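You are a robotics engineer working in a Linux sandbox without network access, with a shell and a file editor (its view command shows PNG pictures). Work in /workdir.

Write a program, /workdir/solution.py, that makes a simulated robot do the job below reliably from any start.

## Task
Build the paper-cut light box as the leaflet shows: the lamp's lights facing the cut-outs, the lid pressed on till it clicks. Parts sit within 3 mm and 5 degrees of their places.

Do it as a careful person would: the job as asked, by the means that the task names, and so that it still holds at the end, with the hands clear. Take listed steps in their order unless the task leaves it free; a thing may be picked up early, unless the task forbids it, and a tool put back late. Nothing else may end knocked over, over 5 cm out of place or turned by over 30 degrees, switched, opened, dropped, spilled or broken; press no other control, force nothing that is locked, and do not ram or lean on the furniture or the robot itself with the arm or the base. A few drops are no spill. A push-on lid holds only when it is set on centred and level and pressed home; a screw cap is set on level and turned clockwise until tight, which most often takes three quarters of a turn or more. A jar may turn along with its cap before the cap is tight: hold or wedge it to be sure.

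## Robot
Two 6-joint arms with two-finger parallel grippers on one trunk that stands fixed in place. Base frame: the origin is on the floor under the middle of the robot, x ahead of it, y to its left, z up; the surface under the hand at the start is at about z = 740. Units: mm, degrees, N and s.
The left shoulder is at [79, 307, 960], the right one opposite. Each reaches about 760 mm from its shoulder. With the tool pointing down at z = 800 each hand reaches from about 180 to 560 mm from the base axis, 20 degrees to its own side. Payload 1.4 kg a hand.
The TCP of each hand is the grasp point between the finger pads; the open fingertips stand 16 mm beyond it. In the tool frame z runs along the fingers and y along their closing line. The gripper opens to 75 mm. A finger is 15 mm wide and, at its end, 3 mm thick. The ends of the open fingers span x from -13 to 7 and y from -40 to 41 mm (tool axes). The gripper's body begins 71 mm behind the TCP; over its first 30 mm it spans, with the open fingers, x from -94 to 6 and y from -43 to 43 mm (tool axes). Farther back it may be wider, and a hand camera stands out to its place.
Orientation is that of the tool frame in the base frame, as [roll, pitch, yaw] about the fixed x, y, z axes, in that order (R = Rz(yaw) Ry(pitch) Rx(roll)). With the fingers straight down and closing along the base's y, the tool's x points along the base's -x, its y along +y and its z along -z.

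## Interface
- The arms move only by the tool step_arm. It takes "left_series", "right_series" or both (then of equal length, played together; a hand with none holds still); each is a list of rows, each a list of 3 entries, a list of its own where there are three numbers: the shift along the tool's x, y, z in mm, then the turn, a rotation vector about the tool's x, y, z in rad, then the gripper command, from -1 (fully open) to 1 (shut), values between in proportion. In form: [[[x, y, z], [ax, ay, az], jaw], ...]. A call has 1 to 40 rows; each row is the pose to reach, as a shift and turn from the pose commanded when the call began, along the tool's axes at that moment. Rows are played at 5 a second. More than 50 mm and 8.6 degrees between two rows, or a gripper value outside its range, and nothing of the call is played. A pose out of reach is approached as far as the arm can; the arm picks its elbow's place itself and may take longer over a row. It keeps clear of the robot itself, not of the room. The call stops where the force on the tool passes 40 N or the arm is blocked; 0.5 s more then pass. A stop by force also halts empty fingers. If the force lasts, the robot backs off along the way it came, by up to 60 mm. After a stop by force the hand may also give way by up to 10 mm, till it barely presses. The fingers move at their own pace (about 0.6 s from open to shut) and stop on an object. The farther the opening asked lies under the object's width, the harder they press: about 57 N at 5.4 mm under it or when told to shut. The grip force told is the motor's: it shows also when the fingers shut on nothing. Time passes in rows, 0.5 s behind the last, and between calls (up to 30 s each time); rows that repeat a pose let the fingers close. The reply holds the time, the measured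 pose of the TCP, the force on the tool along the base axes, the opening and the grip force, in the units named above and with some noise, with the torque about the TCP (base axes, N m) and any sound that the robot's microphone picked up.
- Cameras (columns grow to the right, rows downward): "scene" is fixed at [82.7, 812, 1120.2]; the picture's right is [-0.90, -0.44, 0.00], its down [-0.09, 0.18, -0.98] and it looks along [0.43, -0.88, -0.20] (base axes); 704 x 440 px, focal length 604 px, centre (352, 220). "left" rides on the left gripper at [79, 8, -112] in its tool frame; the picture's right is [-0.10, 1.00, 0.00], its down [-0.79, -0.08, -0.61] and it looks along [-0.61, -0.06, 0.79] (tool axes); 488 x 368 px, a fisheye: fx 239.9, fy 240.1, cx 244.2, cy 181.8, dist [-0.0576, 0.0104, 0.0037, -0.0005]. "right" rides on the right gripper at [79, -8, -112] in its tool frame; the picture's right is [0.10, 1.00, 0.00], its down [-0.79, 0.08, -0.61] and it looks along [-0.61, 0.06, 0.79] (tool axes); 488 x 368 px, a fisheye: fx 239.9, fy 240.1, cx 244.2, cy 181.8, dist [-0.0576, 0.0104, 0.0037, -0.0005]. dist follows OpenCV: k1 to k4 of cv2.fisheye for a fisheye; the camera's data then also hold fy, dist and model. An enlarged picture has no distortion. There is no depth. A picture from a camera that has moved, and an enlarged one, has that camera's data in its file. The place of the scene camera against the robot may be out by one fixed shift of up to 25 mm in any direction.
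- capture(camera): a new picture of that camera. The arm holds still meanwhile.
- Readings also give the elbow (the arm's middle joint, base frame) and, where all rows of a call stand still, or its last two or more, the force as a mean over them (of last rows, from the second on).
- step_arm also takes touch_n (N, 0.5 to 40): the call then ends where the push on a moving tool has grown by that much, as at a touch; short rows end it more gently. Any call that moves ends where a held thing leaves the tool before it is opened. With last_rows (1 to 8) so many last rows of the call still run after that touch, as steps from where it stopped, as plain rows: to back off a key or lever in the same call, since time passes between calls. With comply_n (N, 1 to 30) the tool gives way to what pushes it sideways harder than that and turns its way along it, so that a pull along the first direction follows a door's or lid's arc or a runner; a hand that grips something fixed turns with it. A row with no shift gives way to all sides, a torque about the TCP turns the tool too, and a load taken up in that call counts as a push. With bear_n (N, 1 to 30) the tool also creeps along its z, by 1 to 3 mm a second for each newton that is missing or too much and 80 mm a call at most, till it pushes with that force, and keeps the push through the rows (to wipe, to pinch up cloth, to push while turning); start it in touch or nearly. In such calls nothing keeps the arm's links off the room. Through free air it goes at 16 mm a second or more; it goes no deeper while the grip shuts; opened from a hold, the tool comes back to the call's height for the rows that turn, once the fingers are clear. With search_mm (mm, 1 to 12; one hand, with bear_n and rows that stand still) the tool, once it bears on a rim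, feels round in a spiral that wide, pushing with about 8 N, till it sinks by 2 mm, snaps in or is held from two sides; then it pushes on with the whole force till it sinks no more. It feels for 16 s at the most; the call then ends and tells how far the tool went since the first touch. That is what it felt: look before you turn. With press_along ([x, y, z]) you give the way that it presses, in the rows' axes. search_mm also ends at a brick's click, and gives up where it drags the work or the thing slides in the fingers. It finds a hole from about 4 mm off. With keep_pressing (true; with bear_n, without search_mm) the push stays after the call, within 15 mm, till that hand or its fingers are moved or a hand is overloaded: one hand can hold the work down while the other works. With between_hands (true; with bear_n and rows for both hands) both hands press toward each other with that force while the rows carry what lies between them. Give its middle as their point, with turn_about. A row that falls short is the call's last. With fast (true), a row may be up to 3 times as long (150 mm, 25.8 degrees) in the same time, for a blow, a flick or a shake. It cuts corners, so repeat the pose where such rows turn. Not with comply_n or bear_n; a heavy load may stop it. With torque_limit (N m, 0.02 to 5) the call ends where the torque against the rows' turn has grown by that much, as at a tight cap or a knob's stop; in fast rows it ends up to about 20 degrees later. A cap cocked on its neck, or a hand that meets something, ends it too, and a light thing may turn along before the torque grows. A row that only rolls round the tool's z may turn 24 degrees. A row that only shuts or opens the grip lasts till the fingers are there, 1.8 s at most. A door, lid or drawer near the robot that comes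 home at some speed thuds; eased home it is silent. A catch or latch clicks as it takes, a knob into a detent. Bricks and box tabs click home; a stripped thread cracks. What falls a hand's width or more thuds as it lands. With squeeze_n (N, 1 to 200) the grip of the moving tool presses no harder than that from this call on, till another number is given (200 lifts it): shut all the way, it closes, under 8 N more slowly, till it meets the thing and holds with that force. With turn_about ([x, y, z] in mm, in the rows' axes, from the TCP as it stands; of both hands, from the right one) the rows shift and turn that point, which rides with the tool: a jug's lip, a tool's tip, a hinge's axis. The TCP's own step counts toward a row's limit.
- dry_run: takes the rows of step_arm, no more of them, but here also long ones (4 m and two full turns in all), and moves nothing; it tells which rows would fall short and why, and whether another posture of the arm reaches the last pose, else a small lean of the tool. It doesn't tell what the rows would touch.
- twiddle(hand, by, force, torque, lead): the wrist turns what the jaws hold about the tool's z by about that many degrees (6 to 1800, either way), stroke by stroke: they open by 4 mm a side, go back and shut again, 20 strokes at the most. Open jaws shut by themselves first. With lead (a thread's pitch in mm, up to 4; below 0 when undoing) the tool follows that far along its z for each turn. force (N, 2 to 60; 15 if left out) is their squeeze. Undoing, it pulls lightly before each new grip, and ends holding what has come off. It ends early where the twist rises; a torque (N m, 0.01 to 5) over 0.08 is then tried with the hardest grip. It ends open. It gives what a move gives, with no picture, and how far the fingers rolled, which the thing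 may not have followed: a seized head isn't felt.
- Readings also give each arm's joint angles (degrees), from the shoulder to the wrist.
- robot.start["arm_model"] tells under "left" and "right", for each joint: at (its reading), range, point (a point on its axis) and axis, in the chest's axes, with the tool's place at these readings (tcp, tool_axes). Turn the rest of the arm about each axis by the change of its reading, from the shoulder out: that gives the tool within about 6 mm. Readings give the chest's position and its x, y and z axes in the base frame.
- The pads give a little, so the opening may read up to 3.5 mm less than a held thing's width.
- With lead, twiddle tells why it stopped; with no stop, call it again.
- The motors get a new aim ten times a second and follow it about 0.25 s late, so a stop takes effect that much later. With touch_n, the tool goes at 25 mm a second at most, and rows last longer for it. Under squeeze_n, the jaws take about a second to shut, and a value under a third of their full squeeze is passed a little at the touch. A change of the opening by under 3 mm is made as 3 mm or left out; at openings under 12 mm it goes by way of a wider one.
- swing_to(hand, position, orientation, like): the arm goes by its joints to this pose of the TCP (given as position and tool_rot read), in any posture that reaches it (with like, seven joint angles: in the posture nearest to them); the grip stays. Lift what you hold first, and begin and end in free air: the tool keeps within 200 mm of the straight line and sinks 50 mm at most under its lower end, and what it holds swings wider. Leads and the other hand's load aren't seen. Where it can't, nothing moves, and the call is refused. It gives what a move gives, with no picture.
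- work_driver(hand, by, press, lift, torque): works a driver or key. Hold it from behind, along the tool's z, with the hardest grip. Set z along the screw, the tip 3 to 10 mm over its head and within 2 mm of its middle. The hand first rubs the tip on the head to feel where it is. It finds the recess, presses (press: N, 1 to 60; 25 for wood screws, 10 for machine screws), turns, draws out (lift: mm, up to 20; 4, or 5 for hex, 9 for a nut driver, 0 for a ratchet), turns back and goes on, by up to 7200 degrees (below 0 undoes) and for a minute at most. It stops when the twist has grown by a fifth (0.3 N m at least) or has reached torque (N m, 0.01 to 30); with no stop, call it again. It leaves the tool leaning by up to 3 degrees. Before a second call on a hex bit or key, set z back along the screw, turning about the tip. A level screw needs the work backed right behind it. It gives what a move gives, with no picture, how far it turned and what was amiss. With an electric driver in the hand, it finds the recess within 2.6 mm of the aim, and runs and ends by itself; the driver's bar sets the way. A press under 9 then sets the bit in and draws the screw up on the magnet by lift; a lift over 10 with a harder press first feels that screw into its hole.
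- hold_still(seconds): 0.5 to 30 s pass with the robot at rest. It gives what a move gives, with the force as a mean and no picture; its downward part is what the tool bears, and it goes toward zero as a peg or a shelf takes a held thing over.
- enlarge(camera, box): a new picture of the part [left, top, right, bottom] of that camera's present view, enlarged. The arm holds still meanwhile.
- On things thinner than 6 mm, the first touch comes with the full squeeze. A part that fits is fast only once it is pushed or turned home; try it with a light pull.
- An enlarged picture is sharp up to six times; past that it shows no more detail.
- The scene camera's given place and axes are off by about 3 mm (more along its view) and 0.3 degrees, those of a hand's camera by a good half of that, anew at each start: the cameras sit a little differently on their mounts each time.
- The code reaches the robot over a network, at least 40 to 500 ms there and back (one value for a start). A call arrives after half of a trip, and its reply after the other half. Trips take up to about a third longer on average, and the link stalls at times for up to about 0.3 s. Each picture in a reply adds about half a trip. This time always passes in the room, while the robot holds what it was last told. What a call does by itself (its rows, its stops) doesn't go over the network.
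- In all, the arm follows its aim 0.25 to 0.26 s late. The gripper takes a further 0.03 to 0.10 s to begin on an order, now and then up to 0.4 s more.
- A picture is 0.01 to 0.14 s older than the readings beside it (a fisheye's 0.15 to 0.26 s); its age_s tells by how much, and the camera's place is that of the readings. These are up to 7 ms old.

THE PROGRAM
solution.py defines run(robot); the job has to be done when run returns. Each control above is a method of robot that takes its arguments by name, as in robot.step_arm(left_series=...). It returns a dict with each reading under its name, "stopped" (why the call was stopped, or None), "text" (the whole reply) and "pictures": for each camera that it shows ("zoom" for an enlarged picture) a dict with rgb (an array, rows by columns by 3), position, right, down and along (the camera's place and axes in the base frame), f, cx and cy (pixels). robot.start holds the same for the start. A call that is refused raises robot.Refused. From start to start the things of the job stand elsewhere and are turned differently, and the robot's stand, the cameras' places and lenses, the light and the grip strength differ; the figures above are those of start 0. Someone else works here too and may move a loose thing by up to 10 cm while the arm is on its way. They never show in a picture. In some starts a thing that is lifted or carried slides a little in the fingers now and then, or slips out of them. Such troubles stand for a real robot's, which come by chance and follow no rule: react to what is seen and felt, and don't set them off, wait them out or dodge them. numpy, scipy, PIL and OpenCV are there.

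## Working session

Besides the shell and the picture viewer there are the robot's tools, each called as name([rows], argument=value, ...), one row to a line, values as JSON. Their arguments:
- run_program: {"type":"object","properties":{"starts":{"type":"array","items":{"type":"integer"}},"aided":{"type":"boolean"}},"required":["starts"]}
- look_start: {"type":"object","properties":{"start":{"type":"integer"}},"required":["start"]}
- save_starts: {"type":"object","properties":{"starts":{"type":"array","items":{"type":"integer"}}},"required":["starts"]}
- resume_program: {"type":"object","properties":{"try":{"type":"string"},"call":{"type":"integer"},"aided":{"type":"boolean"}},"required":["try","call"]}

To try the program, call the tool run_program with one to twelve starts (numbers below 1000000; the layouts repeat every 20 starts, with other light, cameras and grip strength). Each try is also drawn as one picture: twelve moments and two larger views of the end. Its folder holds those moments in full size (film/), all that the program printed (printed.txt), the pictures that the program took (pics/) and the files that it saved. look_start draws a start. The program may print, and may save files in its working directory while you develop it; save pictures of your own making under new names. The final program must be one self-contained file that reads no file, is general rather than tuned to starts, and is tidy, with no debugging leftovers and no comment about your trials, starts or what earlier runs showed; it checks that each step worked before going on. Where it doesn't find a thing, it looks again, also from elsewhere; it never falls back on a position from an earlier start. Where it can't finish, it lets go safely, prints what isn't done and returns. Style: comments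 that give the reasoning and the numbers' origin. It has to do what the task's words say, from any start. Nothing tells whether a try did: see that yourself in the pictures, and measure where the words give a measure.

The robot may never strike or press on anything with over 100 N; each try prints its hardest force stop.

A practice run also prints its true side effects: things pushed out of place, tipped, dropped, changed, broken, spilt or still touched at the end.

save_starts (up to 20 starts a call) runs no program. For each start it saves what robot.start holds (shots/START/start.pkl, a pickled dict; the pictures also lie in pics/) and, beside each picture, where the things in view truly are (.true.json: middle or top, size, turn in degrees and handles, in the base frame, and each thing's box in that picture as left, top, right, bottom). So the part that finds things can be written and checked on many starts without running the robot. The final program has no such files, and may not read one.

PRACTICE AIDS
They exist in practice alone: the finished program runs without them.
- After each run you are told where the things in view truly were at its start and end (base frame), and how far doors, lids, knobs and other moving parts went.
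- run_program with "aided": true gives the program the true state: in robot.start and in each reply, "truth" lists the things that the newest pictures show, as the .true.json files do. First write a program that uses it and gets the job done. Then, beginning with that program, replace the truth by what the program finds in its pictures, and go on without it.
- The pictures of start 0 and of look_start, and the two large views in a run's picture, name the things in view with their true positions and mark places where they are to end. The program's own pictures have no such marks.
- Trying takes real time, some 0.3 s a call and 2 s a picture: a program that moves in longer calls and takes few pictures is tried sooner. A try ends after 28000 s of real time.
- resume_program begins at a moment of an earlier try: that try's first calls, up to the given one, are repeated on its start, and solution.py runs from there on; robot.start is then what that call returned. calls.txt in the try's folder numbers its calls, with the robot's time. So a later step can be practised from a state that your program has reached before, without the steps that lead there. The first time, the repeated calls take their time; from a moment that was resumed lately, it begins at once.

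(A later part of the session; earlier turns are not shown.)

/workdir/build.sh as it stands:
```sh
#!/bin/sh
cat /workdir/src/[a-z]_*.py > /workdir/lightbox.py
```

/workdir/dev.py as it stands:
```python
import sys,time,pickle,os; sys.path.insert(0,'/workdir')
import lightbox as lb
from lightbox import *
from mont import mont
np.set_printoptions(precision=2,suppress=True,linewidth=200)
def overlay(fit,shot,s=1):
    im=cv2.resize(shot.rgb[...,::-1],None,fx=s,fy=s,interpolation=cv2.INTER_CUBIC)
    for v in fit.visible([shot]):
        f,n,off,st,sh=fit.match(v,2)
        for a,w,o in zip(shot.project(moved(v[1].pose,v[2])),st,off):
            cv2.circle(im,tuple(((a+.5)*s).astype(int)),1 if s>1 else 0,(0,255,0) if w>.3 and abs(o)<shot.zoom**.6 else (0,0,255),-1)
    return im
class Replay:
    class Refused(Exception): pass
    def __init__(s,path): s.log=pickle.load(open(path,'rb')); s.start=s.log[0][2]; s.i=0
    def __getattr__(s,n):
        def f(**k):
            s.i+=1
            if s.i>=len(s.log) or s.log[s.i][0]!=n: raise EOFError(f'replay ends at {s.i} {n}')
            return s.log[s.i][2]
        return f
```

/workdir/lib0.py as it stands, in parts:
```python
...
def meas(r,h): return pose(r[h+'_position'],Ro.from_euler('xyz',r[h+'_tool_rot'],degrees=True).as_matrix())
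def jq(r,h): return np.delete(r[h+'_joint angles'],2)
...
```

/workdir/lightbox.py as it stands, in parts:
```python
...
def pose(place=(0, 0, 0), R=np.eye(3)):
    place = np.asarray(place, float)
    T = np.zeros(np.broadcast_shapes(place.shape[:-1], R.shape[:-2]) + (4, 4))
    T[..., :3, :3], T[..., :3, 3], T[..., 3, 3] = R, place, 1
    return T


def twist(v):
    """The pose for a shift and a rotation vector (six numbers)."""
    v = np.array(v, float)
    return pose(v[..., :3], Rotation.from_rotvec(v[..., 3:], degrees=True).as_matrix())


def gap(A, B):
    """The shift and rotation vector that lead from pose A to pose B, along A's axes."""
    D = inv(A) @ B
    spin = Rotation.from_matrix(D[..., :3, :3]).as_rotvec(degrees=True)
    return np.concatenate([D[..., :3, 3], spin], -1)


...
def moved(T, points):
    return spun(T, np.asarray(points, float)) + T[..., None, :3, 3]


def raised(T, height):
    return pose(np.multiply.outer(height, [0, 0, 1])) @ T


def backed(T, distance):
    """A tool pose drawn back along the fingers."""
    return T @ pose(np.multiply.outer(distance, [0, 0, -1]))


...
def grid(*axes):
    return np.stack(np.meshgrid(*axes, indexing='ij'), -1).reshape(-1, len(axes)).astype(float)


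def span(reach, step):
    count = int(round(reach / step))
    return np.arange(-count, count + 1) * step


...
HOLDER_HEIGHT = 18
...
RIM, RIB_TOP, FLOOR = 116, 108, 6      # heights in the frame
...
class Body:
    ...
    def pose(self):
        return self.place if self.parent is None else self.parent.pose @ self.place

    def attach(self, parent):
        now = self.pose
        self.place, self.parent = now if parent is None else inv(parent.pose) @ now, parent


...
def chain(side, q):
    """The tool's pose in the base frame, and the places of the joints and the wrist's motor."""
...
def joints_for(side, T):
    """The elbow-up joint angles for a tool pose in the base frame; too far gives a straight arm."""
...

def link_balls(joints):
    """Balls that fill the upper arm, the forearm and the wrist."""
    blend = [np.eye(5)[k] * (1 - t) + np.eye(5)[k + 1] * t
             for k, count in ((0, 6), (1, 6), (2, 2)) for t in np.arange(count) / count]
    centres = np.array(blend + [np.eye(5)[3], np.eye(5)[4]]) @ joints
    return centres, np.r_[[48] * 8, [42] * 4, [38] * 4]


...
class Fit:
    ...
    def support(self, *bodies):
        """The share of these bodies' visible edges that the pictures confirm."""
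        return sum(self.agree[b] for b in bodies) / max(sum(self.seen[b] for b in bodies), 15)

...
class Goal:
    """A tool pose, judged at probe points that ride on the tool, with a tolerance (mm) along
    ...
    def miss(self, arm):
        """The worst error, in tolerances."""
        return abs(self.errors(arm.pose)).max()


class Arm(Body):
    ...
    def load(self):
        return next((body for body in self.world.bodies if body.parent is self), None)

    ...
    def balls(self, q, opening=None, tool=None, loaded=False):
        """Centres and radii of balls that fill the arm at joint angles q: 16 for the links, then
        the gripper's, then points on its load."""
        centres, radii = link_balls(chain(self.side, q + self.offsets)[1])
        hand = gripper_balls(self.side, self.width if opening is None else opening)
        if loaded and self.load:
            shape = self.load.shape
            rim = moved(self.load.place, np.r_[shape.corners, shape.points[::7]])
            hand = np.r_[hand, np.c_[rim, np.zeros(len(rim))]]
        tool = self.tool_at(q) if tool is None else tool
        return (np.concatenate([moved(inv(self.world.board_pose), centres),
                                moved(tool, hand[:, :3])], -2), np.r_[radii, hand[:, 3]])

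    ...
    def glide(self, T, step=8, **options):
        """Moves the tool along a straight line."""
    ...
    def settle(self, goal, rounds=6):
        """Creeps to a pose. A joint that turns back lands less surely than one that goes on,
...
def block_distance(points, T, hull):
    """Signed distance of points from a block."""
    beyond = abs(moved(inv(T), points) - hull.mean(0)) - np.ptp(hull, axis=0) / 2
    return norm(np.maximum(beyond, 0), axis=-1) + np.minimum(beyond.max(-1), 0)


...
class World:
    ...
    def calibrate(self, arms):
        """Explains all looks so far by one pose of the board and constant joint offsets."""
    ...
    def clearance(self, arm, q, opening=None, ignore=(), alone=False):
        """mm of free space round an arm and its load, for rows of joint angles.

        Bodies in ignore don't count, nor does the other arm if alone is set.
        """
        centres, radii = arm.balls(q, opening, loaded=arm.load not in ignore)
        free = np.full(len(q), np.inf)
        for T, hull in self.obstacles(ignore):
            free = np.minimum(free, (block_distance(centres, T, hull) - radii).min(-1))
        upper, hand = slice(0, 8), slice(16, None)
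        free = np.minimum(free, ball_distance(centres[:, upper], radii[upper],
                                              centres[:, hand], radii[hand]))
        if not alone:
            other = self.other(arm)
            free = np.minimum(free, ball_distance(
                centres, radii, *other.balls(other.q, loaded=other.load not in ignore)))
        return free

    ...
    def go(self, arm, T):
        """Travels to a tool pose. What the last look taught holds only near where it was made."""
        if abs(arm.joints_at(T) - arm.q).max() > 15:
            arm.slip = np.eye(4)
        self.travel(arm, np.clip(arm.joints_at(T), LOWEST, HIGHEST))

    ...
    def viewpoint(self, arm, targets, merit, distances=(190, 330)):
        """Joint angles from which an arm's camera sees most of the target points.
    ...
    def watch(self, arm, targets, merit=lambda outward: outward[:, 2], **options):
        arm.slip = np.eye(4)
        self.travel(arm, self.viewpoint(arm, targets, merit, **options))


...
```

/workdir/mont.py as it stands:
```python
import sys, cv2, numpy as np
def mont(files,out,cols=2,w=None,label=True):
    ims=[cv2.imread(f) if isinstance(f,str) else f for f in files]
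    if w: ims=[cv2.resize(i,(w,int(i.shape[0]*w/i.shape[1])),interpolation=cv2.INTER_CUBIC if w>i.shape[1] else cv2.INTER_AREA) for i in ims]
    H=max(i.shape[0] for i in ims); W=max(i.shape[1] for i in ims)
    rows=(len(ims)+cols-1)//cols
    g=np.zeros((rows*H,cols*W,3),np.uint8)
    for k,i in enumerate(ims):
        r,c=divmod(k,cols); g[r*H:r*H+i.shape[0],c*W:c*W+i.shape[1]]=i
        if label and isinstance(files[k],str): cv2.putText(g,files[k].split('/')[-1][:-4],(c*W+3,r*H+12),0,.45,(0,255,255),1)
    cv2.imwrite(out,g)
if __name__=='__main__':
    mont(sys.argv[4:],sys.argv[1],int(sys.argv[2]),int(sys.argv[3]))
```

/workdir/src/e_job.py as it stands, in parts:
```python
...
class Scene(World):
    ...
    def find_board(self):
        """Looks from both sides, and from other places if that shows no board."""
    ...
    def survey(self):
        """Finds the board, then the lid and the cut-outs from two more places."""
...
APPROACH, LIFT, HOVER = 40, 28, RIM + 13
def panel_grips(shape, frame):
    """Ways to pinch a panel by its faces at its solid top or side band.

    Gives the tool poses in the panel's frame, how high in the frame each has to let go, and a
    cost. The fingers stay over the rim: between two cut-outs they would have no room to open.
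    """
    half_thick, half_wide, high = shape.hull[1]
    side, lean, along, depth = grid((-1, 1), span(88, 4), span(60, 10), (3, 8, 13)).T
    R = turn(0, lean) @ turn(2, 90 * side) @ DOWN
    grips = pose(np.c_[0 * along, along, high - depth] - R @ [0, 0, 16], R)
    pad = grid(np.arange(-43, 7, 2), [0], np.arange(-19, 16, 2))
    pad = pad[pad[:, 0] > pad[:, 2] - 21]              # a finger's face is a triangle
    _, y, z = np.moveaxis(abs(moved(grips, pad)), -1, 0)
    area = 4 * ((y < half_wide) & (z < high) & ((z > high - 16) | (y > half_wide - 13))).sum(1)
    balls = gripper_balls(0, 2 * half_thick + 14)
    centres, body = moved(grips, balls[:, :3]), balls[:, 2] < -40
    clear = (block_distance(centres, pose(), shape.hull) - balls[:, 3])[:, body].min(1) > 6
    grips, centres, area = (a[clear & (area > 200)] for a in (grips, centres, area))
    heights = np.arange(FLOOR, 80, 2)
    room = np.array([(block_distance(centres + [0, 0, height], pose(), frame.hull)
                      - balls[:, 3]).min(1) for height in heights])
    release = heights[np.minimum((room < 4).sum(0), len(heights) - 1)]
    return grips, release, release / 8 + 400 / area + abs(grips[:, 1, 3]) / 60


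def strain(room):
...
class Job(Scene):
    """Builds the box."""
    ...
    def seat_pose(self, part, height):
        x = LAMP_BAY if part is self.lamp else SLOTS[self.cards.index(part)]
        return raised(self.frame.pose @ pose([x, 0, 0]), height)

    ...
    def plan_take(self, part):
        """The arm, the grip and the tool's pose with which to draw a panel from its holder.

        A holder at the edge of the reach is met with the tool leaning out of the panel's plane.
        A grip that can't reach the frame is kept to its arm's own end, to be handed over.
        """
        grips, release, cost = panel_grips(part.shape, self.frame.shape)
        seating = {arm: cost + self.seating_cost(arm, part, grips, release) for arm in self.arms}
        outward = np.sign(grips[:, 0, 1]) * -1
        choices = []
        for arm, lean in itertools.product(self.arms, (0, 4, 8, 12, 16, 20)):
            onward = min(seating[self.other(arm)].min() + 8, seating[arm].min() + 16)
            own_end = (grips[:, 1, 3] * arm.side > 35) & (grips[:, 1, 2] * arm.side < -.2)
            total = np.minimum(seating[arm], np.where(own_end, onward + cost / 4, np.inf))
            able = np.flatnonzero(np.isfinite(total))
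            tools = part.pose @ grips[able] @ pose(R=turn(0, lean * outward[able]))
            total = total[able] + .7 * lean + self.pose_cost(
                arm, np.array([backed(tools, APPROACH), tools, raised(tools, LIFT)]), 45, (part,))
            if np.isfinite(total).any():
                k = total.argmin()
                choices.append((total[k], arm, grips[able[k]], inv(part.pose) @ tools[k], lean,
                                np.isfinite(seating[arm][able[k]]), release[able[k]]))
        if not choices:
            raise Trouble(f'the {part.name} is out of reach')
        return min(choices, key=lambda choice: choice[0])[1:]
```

```bash
cd /workdir && python3 - <<'EOF'
s=open('src/e_job.py').read()
old=s[s.index("    heights = np.arange(FLOOR, 80, 2)"):s.index("    return grips, release, release / 8")]
new='''    heights = np.arange(FLOOR, 80, 2)
    room = np.array([(block_distance(centres + [0, 0, height], pose(), frame.hull)
                      - balls[:, 3]).min(1) for height in heights])
    release = heights[np.minimum((room < 4).sum(0), len(heights) - 1)]
    # A camera that hangs below the fingers has to stay over the holders.
    release = np.maximum(release, HOLDER_HEIGHT + 12 - (centres[..., 2] - balls[:, 3]).min(1))
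'''
s=s.replace(old,new)
s=s.replace('''                choices.append((total[k], arm, grips[able[k]], inv(part.pose) @ tools[k], lean,
                                np.isfinite(seating[arm][able[k]]), release[able[k]]))
''','''                choices.append((total[k], arm, grips[able[k]], inv(part.pose) @ tools[k], lean,
                                np.isfinite(seating[arm][able[k]]), release[able[k]]))
''')
s+='''
    def finger_goal(self, tool):
        """For closing on something: across the fingers it has to be right, along them less so."""
        return Goal(tool, np.array([[0, 0, 10], [-45, 0, -10], [0, 0, -45]]), tool, [2, 1.2, 2])

    def take(self, part):
        arm, grip, approach, lean, direct, release = self.plan_take(part)
        print(part.name, arm.name, 'grip', gap(pose(), grip), 'lean', lean, 'direct', direct, release)
        thickness = 2 * part.shape.hull[1, 0]
        arm.opening = thickness + 40
        self.go(arm, backed(part.pose @ approach, APPROACH))
        in_holder = {part: [.3, 1, .1, .1, 1, .2]}
        for distance in (APPROACH, 20, 0):
            if distance < APPROACH:
                tool = backed(part.pose @ approach, distance)
                arm.glide(tool)
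                arm.settle(self.finger_goal(tool), 3)
            fit = self.look([arm], moved(part.pose, part.shape.corners) if distance == 20 else None, in_holder)
            self.calibrate([arm])
            print('  at', distance, gap(backed(part.pose @ approach, distance), arm.pose), 'part', gap(pose(), part.pose), fit.support(part), fit.support(self.board))
        arm.settle(self.finger_goal(part.pose @ approach), 3)
        print('  width', arm.grip(0, 5), gap(part.pose @ approach, arm.pose))
        part.attach(arm)
        measured = gap(grip, inv(part.place))
        part.place = inv(grip @ twist([measured[0], measured[1], measured[2], 0, measured[4], 0]))
        r = arm.glide(raised(arm.pose, LIFT), step=4, free=False)
        print('  lifted', arm.width, r[arm.name + '_wrist_force'], arm.aim - arm.q)
        return arm, release

    def insert(self, arm, part, release):
        other = self.other(arm)
        low = part.shape.hull[1, 1] - 3
        marks = np.array([[0, -low, 0], [0, low, 0], [0, 0, 60]])

        def goal(height, tolerance):
            return Goal(self.seat_pose(part, height) @ inv(part.place), moved(part.place, marks),
                        self.frame.pose, tolerance)

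        self.go(arm, goal(HOVER, 1).tool)
        mouth = moved(self.seat_pose(part, RIM), grid((-8, 8), span(68, 34), [1]))
        targets = np.r_[mouth, moved(part.pose, part.shape.points[::12])]
        self.watch(other, targets, lambda way: -6 * (abs(way[:, 0]) - .65) ** 2 - 6 * (way[:, 2] - .55) ** 2)
        in_hand = {part: [1.5, 4, 4, 3, 1, 1]}

        def check():
            fit = self.look(self.arms, np.r_[mouth, moved(part.pose, marks)], in_hand)
            self.calibrate(self.arms)
            print('   part', gap(self.seat_pose(part, 0), part.pose), 'hand', gap(pose(), inv(part.place)), 'frame', gap(pose(), self.frame.pose)[[0, 1, 5]], np.array([fit.support(b) for b in (part, self.frame, self.board)]))

        check()
        for height in (RIM + 4, RIB_TOP - 12, 70, release):
            tolerance = [.8, 1.2, 2.5] if height > RIM else [1.2, 1.5, 3]
            print('  stage', height)
            arm.glide(goal(height, tolerance).tool, step=4, free=height > RIM)
            for _ in range(4 if height > RIM else 1):
                arm.settle(goal(height, tolerance), 4 if height > RIM else 1)
                check()
                if goal(height, tolerance).miss(arm) < 1.2:
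                    break
        arm.grip(2 * part.shape.hull[1, 0] + 13, 5)
        part.attach(self.frame)
        part.place = inv(self.frame.pose) @ self.seat_pose(part, FLOOR)
        in_hand = {part: [1, 1, 3, 1, .3, .3]}
        check()
        arm.glide(raised(arm.pose, 20))

    def build(self):
        self.survey()
        for part in self.cards + [self.lamp]:
            arm, release = self.take(part)
            self.insert(arm, part, release)
'''
open('src/e_job.py','w').write(s)
EOF
./build.sh
cat >> dev.py <<'EOF'
class Rec:
    def __init__(s,r): s.r=r; s.start=r.start; s.log=[('start',{},r.start)]; s.Refused=r.Refused
    def __getattr__(s,n):
        def f(**k):
            o=getattr(s.r,n)(**k); s.log.append((n,k,o))
            if o.get('stopped'): print('   STOPPED',len(s.log)-1,o['stopped'])
            for l in o.get('text','').split('\n'):
                if any(w in l.lower() for w in('sound','click','thud','heard','short','note')): print('   TEXT',len(s.log)-1,l)
            return o
        return f
def instrument(j,rec,folder='.'):
    look=j.look; n=[0]; os.makedirs(folder+'/fits',exist_ok=True)
    def lk(*a,**k):
        f=look(*a,**k); n[0]+=1
        ims=[overlay(f,s) for s in f.shots]
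        cv2.imwrite(f'{folder}/fits/{n[0]:03d}.jpg',np.hstack([np.pad(i,((0,488-i.shape[0]),(0,488-i.shape[1]),(0,0))) for i in ims]),[cv2.IMWRITE_JPEG_QUALITY,92])
        print(f'   [look {n[0]} call {len(rec.log)-1 if not hasattr(type(rec),"i") else rec.i}]',end='')
        return f
    j.look=lk
EOF
cat > solution.py <<'EOF'
import sys; sys.path.insert(0,'/workdir')
from dev import *
import traceback
def run(robot):
    r=Rec(robot); j=Job(r); t=time.time(); instrument(j,r)
    try: j.build()
    except Exception: print(traceback.format_exc())
    pickle.dump(r.log,open('log.pkl','wb')); print(time.time()-t)
EOF
sed -i 's/for part in self.cards + \[self.lamp\]:/for part in self.cards[:2]:/' lightbox.py
```

```text
(no output)
```

run_program(starts=[12])

```text
start 12: the program ran to its end; ended at 9 s after 4 calls; force stops 0; side effects: none; picture: runs/009_start12/film.png
truly, at the start (base frame, mm): snowman cut-out middle [390.0, -250.0, 798.0], turned -90.0 degrees; fir tree cut-out middle [280.0, 200.0, 798.0], turned -90.0 degrees; village cut-out middle [280.0, -250.0, 798.0], turned -90.0 degrees; mountain cut-out middle [470.0, 200.0, 798.0], turned -90.0 degrees; night sky cut-out middle [375.0, 200.0, 798.0], turned -90.0 degrees; battery lamp panel middle [485.0, -250.0, 797.0], turned -90.0 degrees; light box lid middle [296.0, 29.0, 767.0], turned -76.0 degrees; light box frame middle [430.0, -25.0, 806.0], turned -90.0 degrees; light box board middle [370.0, -25.0, 753.0], turned -90.0 degrees; light box leaflet middle [637.0, 80.0, 873.0], turned -89.0 degrees
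truly, at the end (base frame, mm): snowman cut-out middle [390.0, -250.0, 798.0], turned -90.0 degrees; fir tree cut-out middle [280.0, 200.0, 798.0], turned -90.0 degrees; village cut-out middle [280.0, -250.0, 798.0], turned -90.0 degrees; mountain cut-out middle [470.0, 200.0, 798.0], turned -90.0 degrees; night sky cut-out middle [375.0, 200.0, 798.0], turned -90.0 degrees; battery lamp panel middle [485.0, -250.0, 797.0], turned -90.0 degrees; light box lid middle [296.0, 29.0, 767.0], turned -76.0 degrees; light box frame middle [430.0, -25.0, 806.0], turned -90.0 degrees; light box board middle [370.0, -25.0, 753.0], turned -90.0 degrees; light box leaflet middle [637.0, 80.0, 873.0], turned -89.0 degrees
Traceback (most recent call last):
  File "solution.py", line 6, in run
    try: j.build()
         ~~~~~~~^^
  File "/workdir/lightbox.py", line 1194, in build
    self.survey()
    ~~~~~~~~~~~^^
  File "/workdir/lightbox.py", line 1027, in survey
    self.watch(arm, front[front[:, 1] * arm.side > -130],
    ~~~~~~~~~~^^^^^^^^^^^^^^^^^^^^^^^^^^^^^^^^^^^^^^^^^^^
  File "/workdir/lightbox.py", line 929, in watch
    self.travel(arm, self.viewpoint(arm, targets, merit, **options))
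                     ~~~~~~~~~~~~~~^^^^^^^^^^^^^^^^^^^^^^^^^^^^^^^^
  File "/workdir/lightbox.py", line 924, in viewpoint
    raise Trouble(f'the {arm.name} camera finds no place to look from')
lightbox.Trouble: the left camera finds no place to look from

14.245986700057983
```

```bash
cd /workdir && wc -l src/* && cat > t10.py <<'EOF'
from dev import *
j=Job(Replay('runs/009_start12/log.pkl')); j.find_board(); print(gap(pose(),j.board_pose))
arm=j.arms[0]
c=j.clearance
def cl(*a,**k):
    o=c(*a,**k); print(len(o),np.sort(o)[::-1][:10]); return o
j.clearance=cl
front = grid((-130, -20), span(280, 40), (0, 90))
print(j.viewpoint(arm, front[front[:, 1] * arm.side > -130],lambda outward: outward[:, 2] - outward[:, 0], distances=(320, 420)))
EOF
python3 t10.py
```

```text
  263 src/a_geometry.py
  261 src/b_vision.py
  188 src/c_arm.py
  217 src/d_world.py
  268 src/e_job.py
 1197 total
[371.52 -22.72 746.44   0.04  -0.05  -0.36]
300 [40. 40. 40. 40. 40. 40. 40. 40. 40. 40.]Traceback (most recent call last):
  File "/workdir/t10.py", line 9, in <module>
    print(j.viewpoint(arm, front[front[:, 1] * arm.side > -130],lambda outward: outward[:, 2] - outward[:, 0], distances=(320, 420)))
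          ~~~~~~~~~~~^^^^^^^^^^^^^^^^^^^^^^^^^^^^^^^^^^^^^^^^^^^^^^^^^^^^^^^^^^^^^^^^^^^^^^^^^^^^^^^^^^^^^^^^^^^^^^^^^^^^^^^^^^^^^^^
  File "/workdir/lightbox.py", line 924, in viewpoint
    raise Trouble(f'the {arm.name} camera finds no place to look from')
lightbox.Trouble: the left camera finds no place to look from
```

```bash
cd /workdir && python3 - <<'EOF'
s=open('src/a_geometry.py').read()
old=s[s.index("def link_balls"):]
new='''def link_balls(joints):
    """Twelve balls that fill the upper arm, the forearm, the wrist and its motor."""
    along = np.array([.4, .6, .8, 1, 1.2, 1.4, 1.6, 1.8, 2, 2.5, 3, 4])
    blend = np.maximum(1 - abs(along[:, None] - np.arange(5)), 0)
    return blend @ joints, np.repeat([48, 42, 38], [6, 3, 3])
'''
open('src/a_geometry.py','w').write(s.replace(old,new))
s=open('src/d_world.py').read()
open('src/d_world.py','w').write(s.replace("slice(0, 8), slice(16, None)","slice(0, 6), slice(12, None)"))
s=open('src/c_arm.py').read()
open('src/c_arm.py','w').write(s.replace("q: 16 for the links","q: 12 for the links"))
EOF
./build.sh; python3 t10.py; sed -i 's/for part in self.cards + \[self.lamp\]:/for part in self.cards[:2]:/' lightbox.py
```

```text
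[371.52 -22.72 746.44   0.04  -0.05  -0.36]
300 [123.64 123.1  122.42 120.5  117.88 115.87 115.46 115.26 113.42 111.93]
[19.15  3.09 99.55 72.3  80.75 24.4 ]
```

run_program(starts=[12])

```text
start 12: the program ran to its end; ended at 182 s after 111 calls; force stops 0; side effects: none; picture: runs/010_start12/film.png
truly, at the start (base frame, mm): snowman cut-out middle [390.0, -250.0, 798.0], turned -90.0 degrees; fir tree cut-out middle [280.0, 200.0, 798.0], turned -90.0 degrees; village cut-out middle [280.0, -250.0, 798.0], turned -90.0 degrees; mountain cut-out middle [470.0, 200.0, 798.0], turned -90.0 degrees; night sky cut-out middle [375.0, 200.0, 798.0], turned -90.0 degrees; battery lamp panel middle [485.0, -250.0, 797.0], turned -90.0 degrees; light box lid middle [296.0, 29.0, 767.0], turned -76.0 degrees; light box frame middle [430.0, -25.0, 806.0], turned -90.0 degrees; light box board middle [370.0, -25.0, 753.0], turned -90.0 degrees; light box leaflet middle [637.0, 80.0, 873.0], turned -89.0 degrees
truly, at the end (base frame, mm): snowman cut-out middle [395.0, -25.0, 806.0], turned -90.0 degrees; fir tree cut-out middle [408.0, -24.0, 806.0], turned -90.0 degrees; village cut-out middle [280.0, -250.0, 798.0], turned -90.0 degrees; mountain cut-out middle [470.0, 200.0, 798.0], turned -90.0 degrees; night sky cut-out middle [375.0, 200.0, 798.0], turned -90.0 degrees; battery lamp panel middle [485.0, -250.0, 797.0], turned -90.0 degrees; light box lid middle [296.0, 29.0, 767.0], turned -76.0 degrees; light box frame middle [430.0, -25.0, 806.0], turned -90.0 degrees; light box board middle [370.0, -25.0, 753.0], turned -90.0 degrees; light box leaflet middle [637.0, 80.0, 873.0], turned -89.0 degrees
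]   part [-0.26 -0.1  96.69  0.42  0.32 -0.16] hand [   0.87   -1.56   98.7  -101.15  101.39   40.82] frame [59.94 -1.29 -0.03] [0.75 0.84 0.75]
  stage 70
   [look 9 call 47]   part [ 0.17 -0.91 68.72 -0.12  0.27 -0.26] hand [   0.85   -1.87   98.94 -101.12  101.25   40.79] frame [59.85 -1.22 -0.11] [0.73 0.83 0.76]
  stage 36.0
   [look 10 call 52]   part [-0.39 -0.16 35.49  0.03  0.31 -0.1 ] hand [   0.85   -2.39   98.76 -101.21  100.98   40.33] frame [60.   -1.41 -0.09] [0.71 0.81 0.76]
   [look 11 call 57]   part [ 0.18 -0.16  9.42 -0.62  0.14  0.14] hand [34.84  0.18 -9.33  0.62 -0.14 -0.14] frame [60.02 -1.26 -0.12] [0.77 0.8  0.75]
fir tree left grip [  0.     1.89  97.71  98.86  98.86 -44.01] lean 0 direct True 36.0
   [look 12 call 61]  at 40 [ 3.86 -3.05 -0.02  0.16  0.76 -0.15] part [-90.32 225.14  -0.    -0.01  -0.07  -0.15] 0.6436571052683208 0.8152857172288572
   [look 13 call 65]  at 20 [ 1.26 -0.42 -0.35 -0.21 -0.16 -0.2 ] part [-90.51 224.52   0.01   0.03  -0.06  -0.07] 0.7711806405642526 0.8318896680214881
   [look 14 call 67]  at 0 [ 0.18  0.58 -0.87 -0.24 -0.26 -0.17] part [-90.72 224.45   0.     0.04  -0.09  -0.25] 0.7607069059499849 0.7510234440081324
  width 1.0 [-0.39 -0.38 -0.06 -0.06 -0.25 -0.61]
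  lifted 1.0 [-0.9, -0.2, -4.9] [ 0.1  -0.81 -1.04  0.61 -0.67  0.08]
   [look 15 call 78]   part [ -2.55  -2.9  132.72  -0.41   0.45   0.83] hand [ -1.06   0.39  97.06  99.13  98.84 -43.95] frame [60.16 -0.26 -0.01] [0.78 0.86 0.77]
  stage 120
   [look 16 call 84]   part [ -1.22  -0.75 118.8    0.22   0.03  -0.34] hand [ -1.1    0.43  97.13  99.13  98.81 -43.97] frame [60.34 -0.06  0.  ] [0.79 0.78 0.76]
   [look 17 call 89]   part [  0.5   -0.14 118.76   0.06   0.02   0.02] hand [ -1.09   0.54  97.1   99.11  98.78 -44.03] frame [60.28  0.03 -0.04] [0.78 0.84 0.78]
  stage 96
   [look 18 call 94]   part [-0.2   0.02 96.42 -0.18  0.33  0.31] hand [ -1.2    0.49  97.45  99.16  98.73 -44.07] frame [60.15 -0.45 -0.  ] [0.76 0.83 0.72]
  stage 70
   [look 19 call 100]   part [ 0.41  0.13 69.47 -0.23 -0.18  0.01] hand [ -1.07   0.96  97.33  99.09  98.73 -44.12] frame [60.04 -0.41  0.02] [0.77 0.82 0.75]
  stage 36.0
   [look 20 call 105]   part [ 0.31 -0.12 36.4  -0.07 -0.3   0.01] hand [ -1.1    0.98  97.34  99.17  98.58 -43.91] frame [59.87 -0.58 -0.01] [0.79 0.8  0.68]
   [look 21 call 110]   part [-0.1   0.26  6.92  0.28 -0.07  0.09] hand [22.09 -0.33 -6.94 -0.28  0.07 -0.09] frame [59.93 -0.71  0.03] [0.68 0.78 0.67]
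198.31304550170898
```

```bash
cd /workdir && head -24 runs/010_start12/printed.txt; cd runs/010_start12/fits; python3 /workdir/mont.py /workdir/pics/m1.png 1 1952 005.jpg 008.jpg 011.jpg 015.jpg
```

```text
   [look 1 call 8]lid [-74.36  53.21   0.    -0.    -0.    14.28] 0.7705057618535553
tones [[ 0.16  0.02 -0.01]
 [-0.67 -0.27  0.37]
 [-0.59  1.   -0.5 ]
 [-0.29 -0.74  0.28]
 [-0.75 -1.01 -0.12]]
snowman right grip [   0.     -1.11   98.51 -101.5   101.5    41.01] lean 0 direct True 36.0
   [look 2 call 11]  at 40 [ 1.93 -2.54  1.15  1.37  0.12 -1.31] part [  19.94 -225.05   -0.      0.      1.34    0.12] 0.5345872080872313 0.7268158488814231
   [look 3 call 14]  at 20 [ 0.62 -0.36 -1.55  0.87  0.01  0.02] part [  19.75 -225.99   -0.01    0.03    1.43    0.33] 0.428525123584184 0.6542367124995808
   [look 4 call 16]  at 0 [ 0.03  0.36 -0.97 -0.31 -0.43  0.3 ] part [  19.9  -225.57   -0.      0.02    0.96    0.37] 0.5117169876174492 0.7292816369239934
  width 1.0 [ 0.31 -0.62 -0.56 -0.11 -0.55  0.2 ]
  lifted 1.0 [-0.2, -0.9, -4.7] [ 0.23 -1.11 -1.25  0.76 -0.85  0.24]
   [look 5 call 25]   part [ -1.12   1.59 125.57  -0.24   0.68   0.74] hand [   0.91   -1.85   99.12 -101.01  101.31   40.95] frame [59.77 -0.91 -0.05] [0.69 0.78 0.75]
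  stage 120
   [look 6 call 31]   part [ -1.39   1.7  118.75   0.1    0.34   0.25] hand [   0.92   -1.77   99.22 -101.    101.28   40.95] frame [59.72 -1.07 -0.06] [0.7  0.84 0.77]
   [look 7 call 36]   part [  0.16   0.94 119.49   0.27   0.22  -0.03] hand [   0.89   -1.71   99.15 -101.02  101.27   40.99] frame [59.76 -1.1  -0.04] [0.7  0.84 0.78]
  stage 96
   [look 8 call 41]   part [-0.26 -0.1  96.69  0.42  0.32 -0.16] hand [   0.87   -1.56   98.7  -101.15  101.39   40.82] frame [59.94 -1.29 -0.03] [0.75 0.84 0.75]
  stage 70
   [look 9 call 47]   part [ 0.17 -0.91 68.72 -0.12  0.27 -0.26] hand [   0.85   -1.87   98.94 -101.12  101.25   40.79] frame [59.85 -1.22 -0.11] [0.73 0.83 0.76]
  stage 36.0
   [look 10 call 52]   part [-0.39 -0.16 35.49  0.03  0.31 -0.1 ] hand [   0.85   -2.39   98.76 -101.21  100.98   40.33] frame [60.   -1.41 -0.09] [0.71 0.81 0.76]
   [look 11 call 57]   part [ 0.18 -0.16  9.42 -0.62  0.14  0.14] hand [34.84  0.18 -9.33  0.62 -0.14 -0.14] frame [60.02 -1.26 -0.12] [0.77 0.8  0.75]
fir tree left grip [  0.     1.89  97.71  98.86  98.86 -44.01] lean 0 direct True 36.0
```

View /workdir/pics/m1.png

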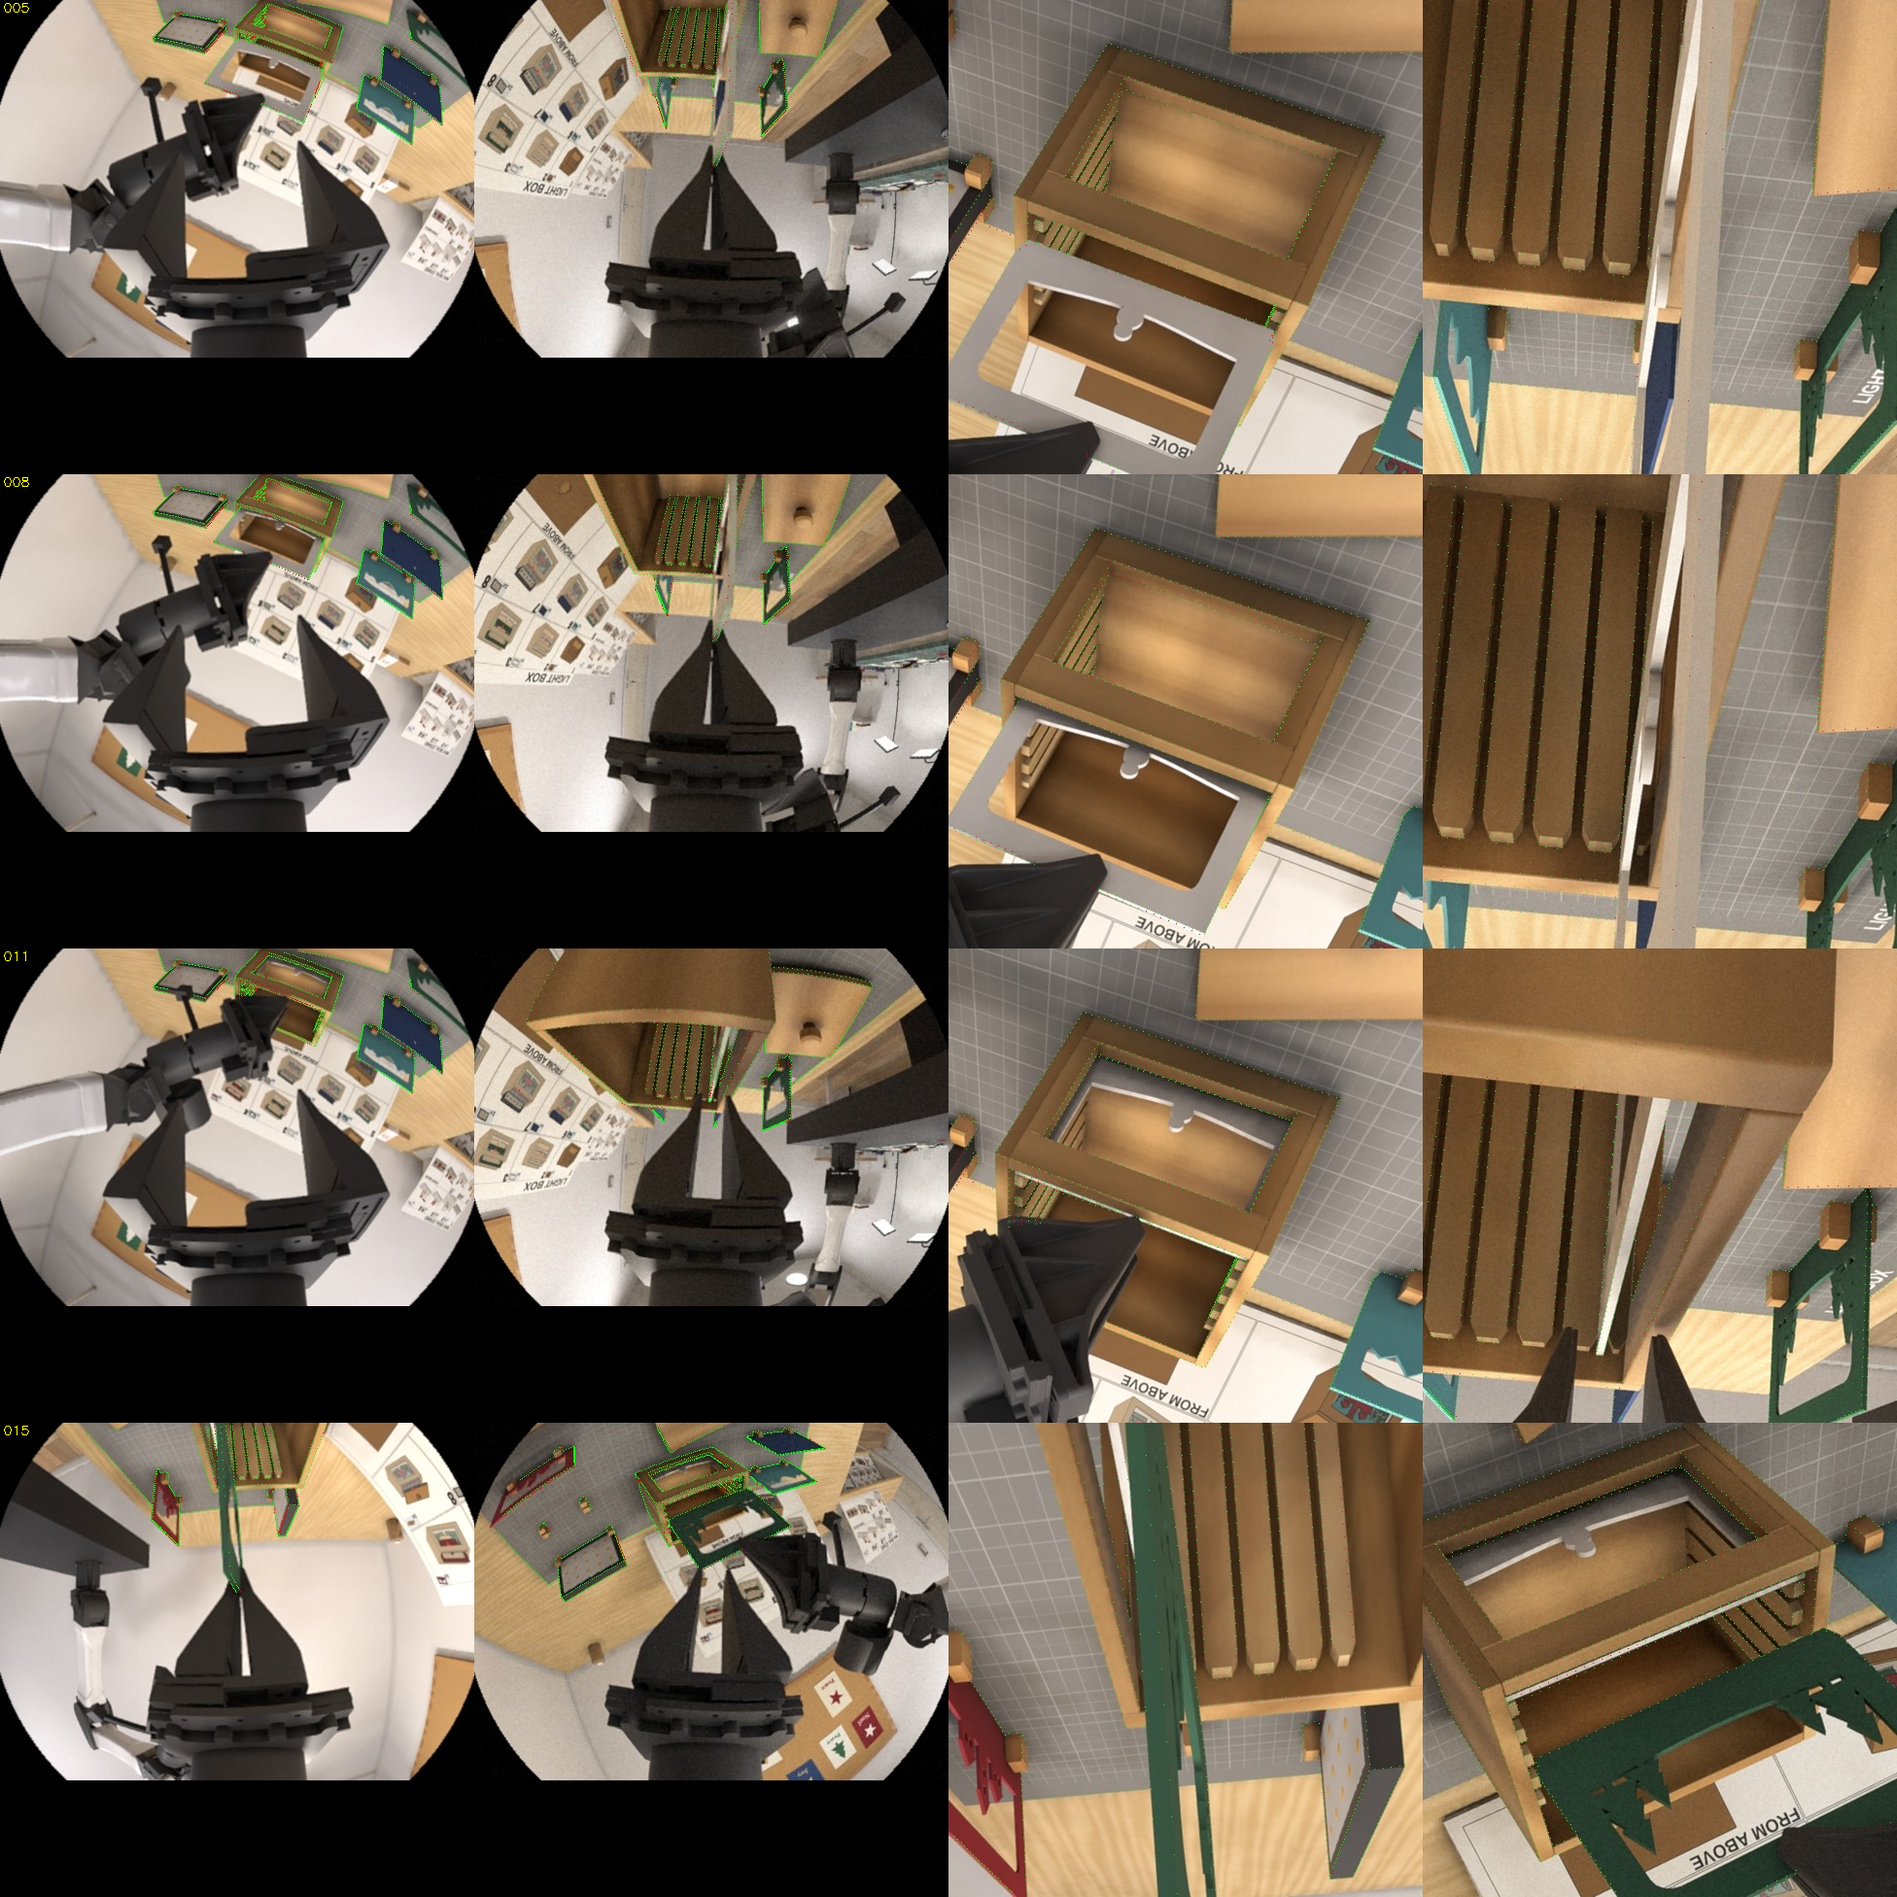

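```bash
cd /workdir && python3 -c "
import pickle,cv2,numpy as np
from mont import mont
L=pickle.load(open('runs/006_start12/log.pkl','rb'))
mont([L[i]['rgb'][...,::-1] for i in (13,14,16,17,19,33)],'pics/m1.png',3,600)
"
```

```text
(no output)
```

View /workdir/pics/m1.png

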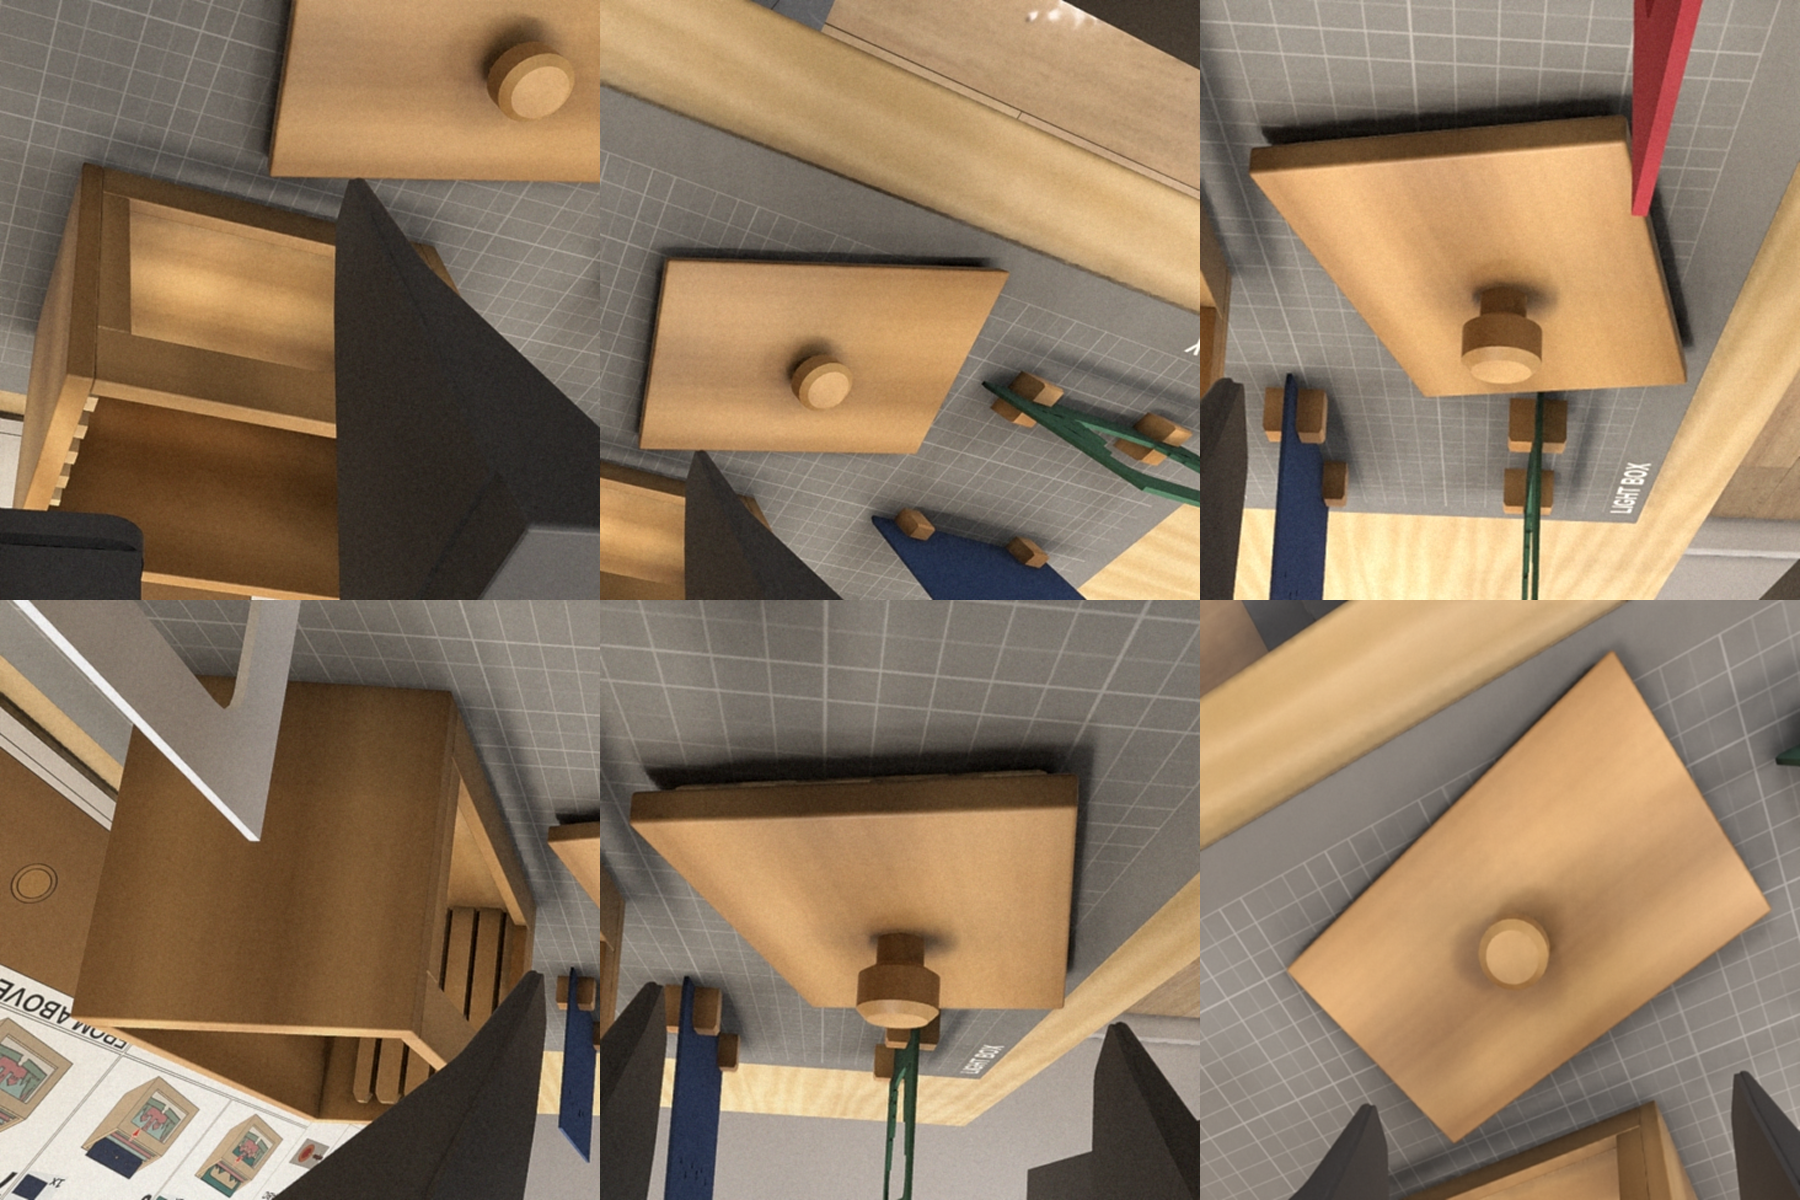

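```bash
cd /workdir && cat > t11.py <<'EOF'
from dev import *
from lib0 import meas,jq
L=pickle.load(open('runs/010_start12/log.pkl','rb'))
for h,s in(('left',1),('right',-1)):
    C=meas(L[0][2],h); A=[];B=[]
    for n,k,o in L[1:]:
        if n!='step_arm' or h+'_series' not in k: continue
        r=k[h+'_series'][-1]; C=C@twist(np.r_[r[0],np.degrees(r[1])])
        q=jq(o,h); T=chain(s,q+np.r_[np.zeros((1,6)),np.eye(6)*.01])[0]; J=gap(T[0],T[1:])/.01
        R=T[0][:3,:3]; F=np.array(o.get(h+'_mean force',o[h+'_wrist_force'])); M=np.array(o[h+'_torque'])
        tau=np.degrees(J[:,:3]@R.T@F/1000)+J[:,3:]@R.T@M
        A.append(joints_for(s,C)-q); B.append(tau)
    A=np.array(A);B=np.array(B)
    for j in range(6):
        c=np.polyfit(A[:,j],B[:,j],1); print(h,j,'Nm/deg',c,'Nm/rad',np.degrees(c[0]).round(1),'res',np.std(B[:,j]-np.polyval(c,A[:,j])).round(3),'range',A[:,j].min().round(2),A[:,j].max().round(2))
print(L[20][2]['text'])
EOF
python3 t11.py
```

```text
left 0 Nm/deg [-0.2   0.06] Nm/rad -11.4 res 0.429 range -0.47 0.48
left 1 Nm/deg [-0.61 -0.17] Nm/rad -35.2 res 0.779 range -1.34 1.27
left 2 Nm/deg [-1.72  0.13] Nm/rad -98.8 res 0.557 range -1.34 0.94
left 3 Nm/deg [0.64 0.16] Nm/rad 36.5 res 0.6 range -1.28 1.07
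left 4 Nm/deg [-0.03 -0.1 ] Nm/rad -1.8 res 0.201 range -1.18 1.08
left 5 Nm/deg [-0.02  0.04] Nm/rad -1.2 res 0.083 range -1.63 0.9
right 0 Nm/deg [-0.5  -0.23] Nm/rad -28.7 res 0.4 range -0.59 0.6
right 1 Nm/deg [-0.57 -0.4 ] Nm/rad -32.9 res 0.779 range -1.54 1.26
right 2 Nm/deg [-1.53 -0.27] Nm/rad -87.7 res 0.673 range -1.4 0.93
right 3 Nm/deg [ 0.71 -0.15] Nm/rad 40.5 res 0.627 range -1.07 1.24
right 4 Nm/deg [-0.13 -0.  ] Nm/rad -7.3 res 0.211 range -1.28 0.88
right 5 Nm/deg [-0.11 -0.02] Nm/rad -6.2 res 0.118 range -1.37 0.89
time_s: 69.3
left_position: [297.2, 170.1, 984.9]
left_tool_rot: [-169.5, 0.1, -174.9]
left_wrist_force: [-0.6, 0.1, 0.7]
left_torque: [0.07, 0.01, -0.06]
left_gripper_width: 75.1
left_grip_force: 0.1
left_joint angles: [19.0, 3.5, 0.0, 100.5, 71.6, 80.5, 24.4]
left_elbow: [94.0, 288.2, 1224.1]
right_position: [394.5, -16.8, 976.8]
right_tool_rot: [-178.4, 44.7, -88.1]
right_wrist_force: [0.4, -0.7, 2.5]
right_torque: [0.01, 0.09, 0.11]
right_gripper_width: 1.0
right_grip_force: 52.2
right_joint angles: [30.7, 18.1, 0.0, 90.0, 44.9, 53.0, -51.4]
right_elbow: [148.1, -248.0, 1211.0]
right joints allow a turn about the tool's z of: [170.0, -60.0]
chest position: [0.1, -0.1, 959.9]
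chest axes: [[1.0, 0.0, 0.0], [0.0, 1.0, 0.0], [0.0, 0.0, 1.0]]
```

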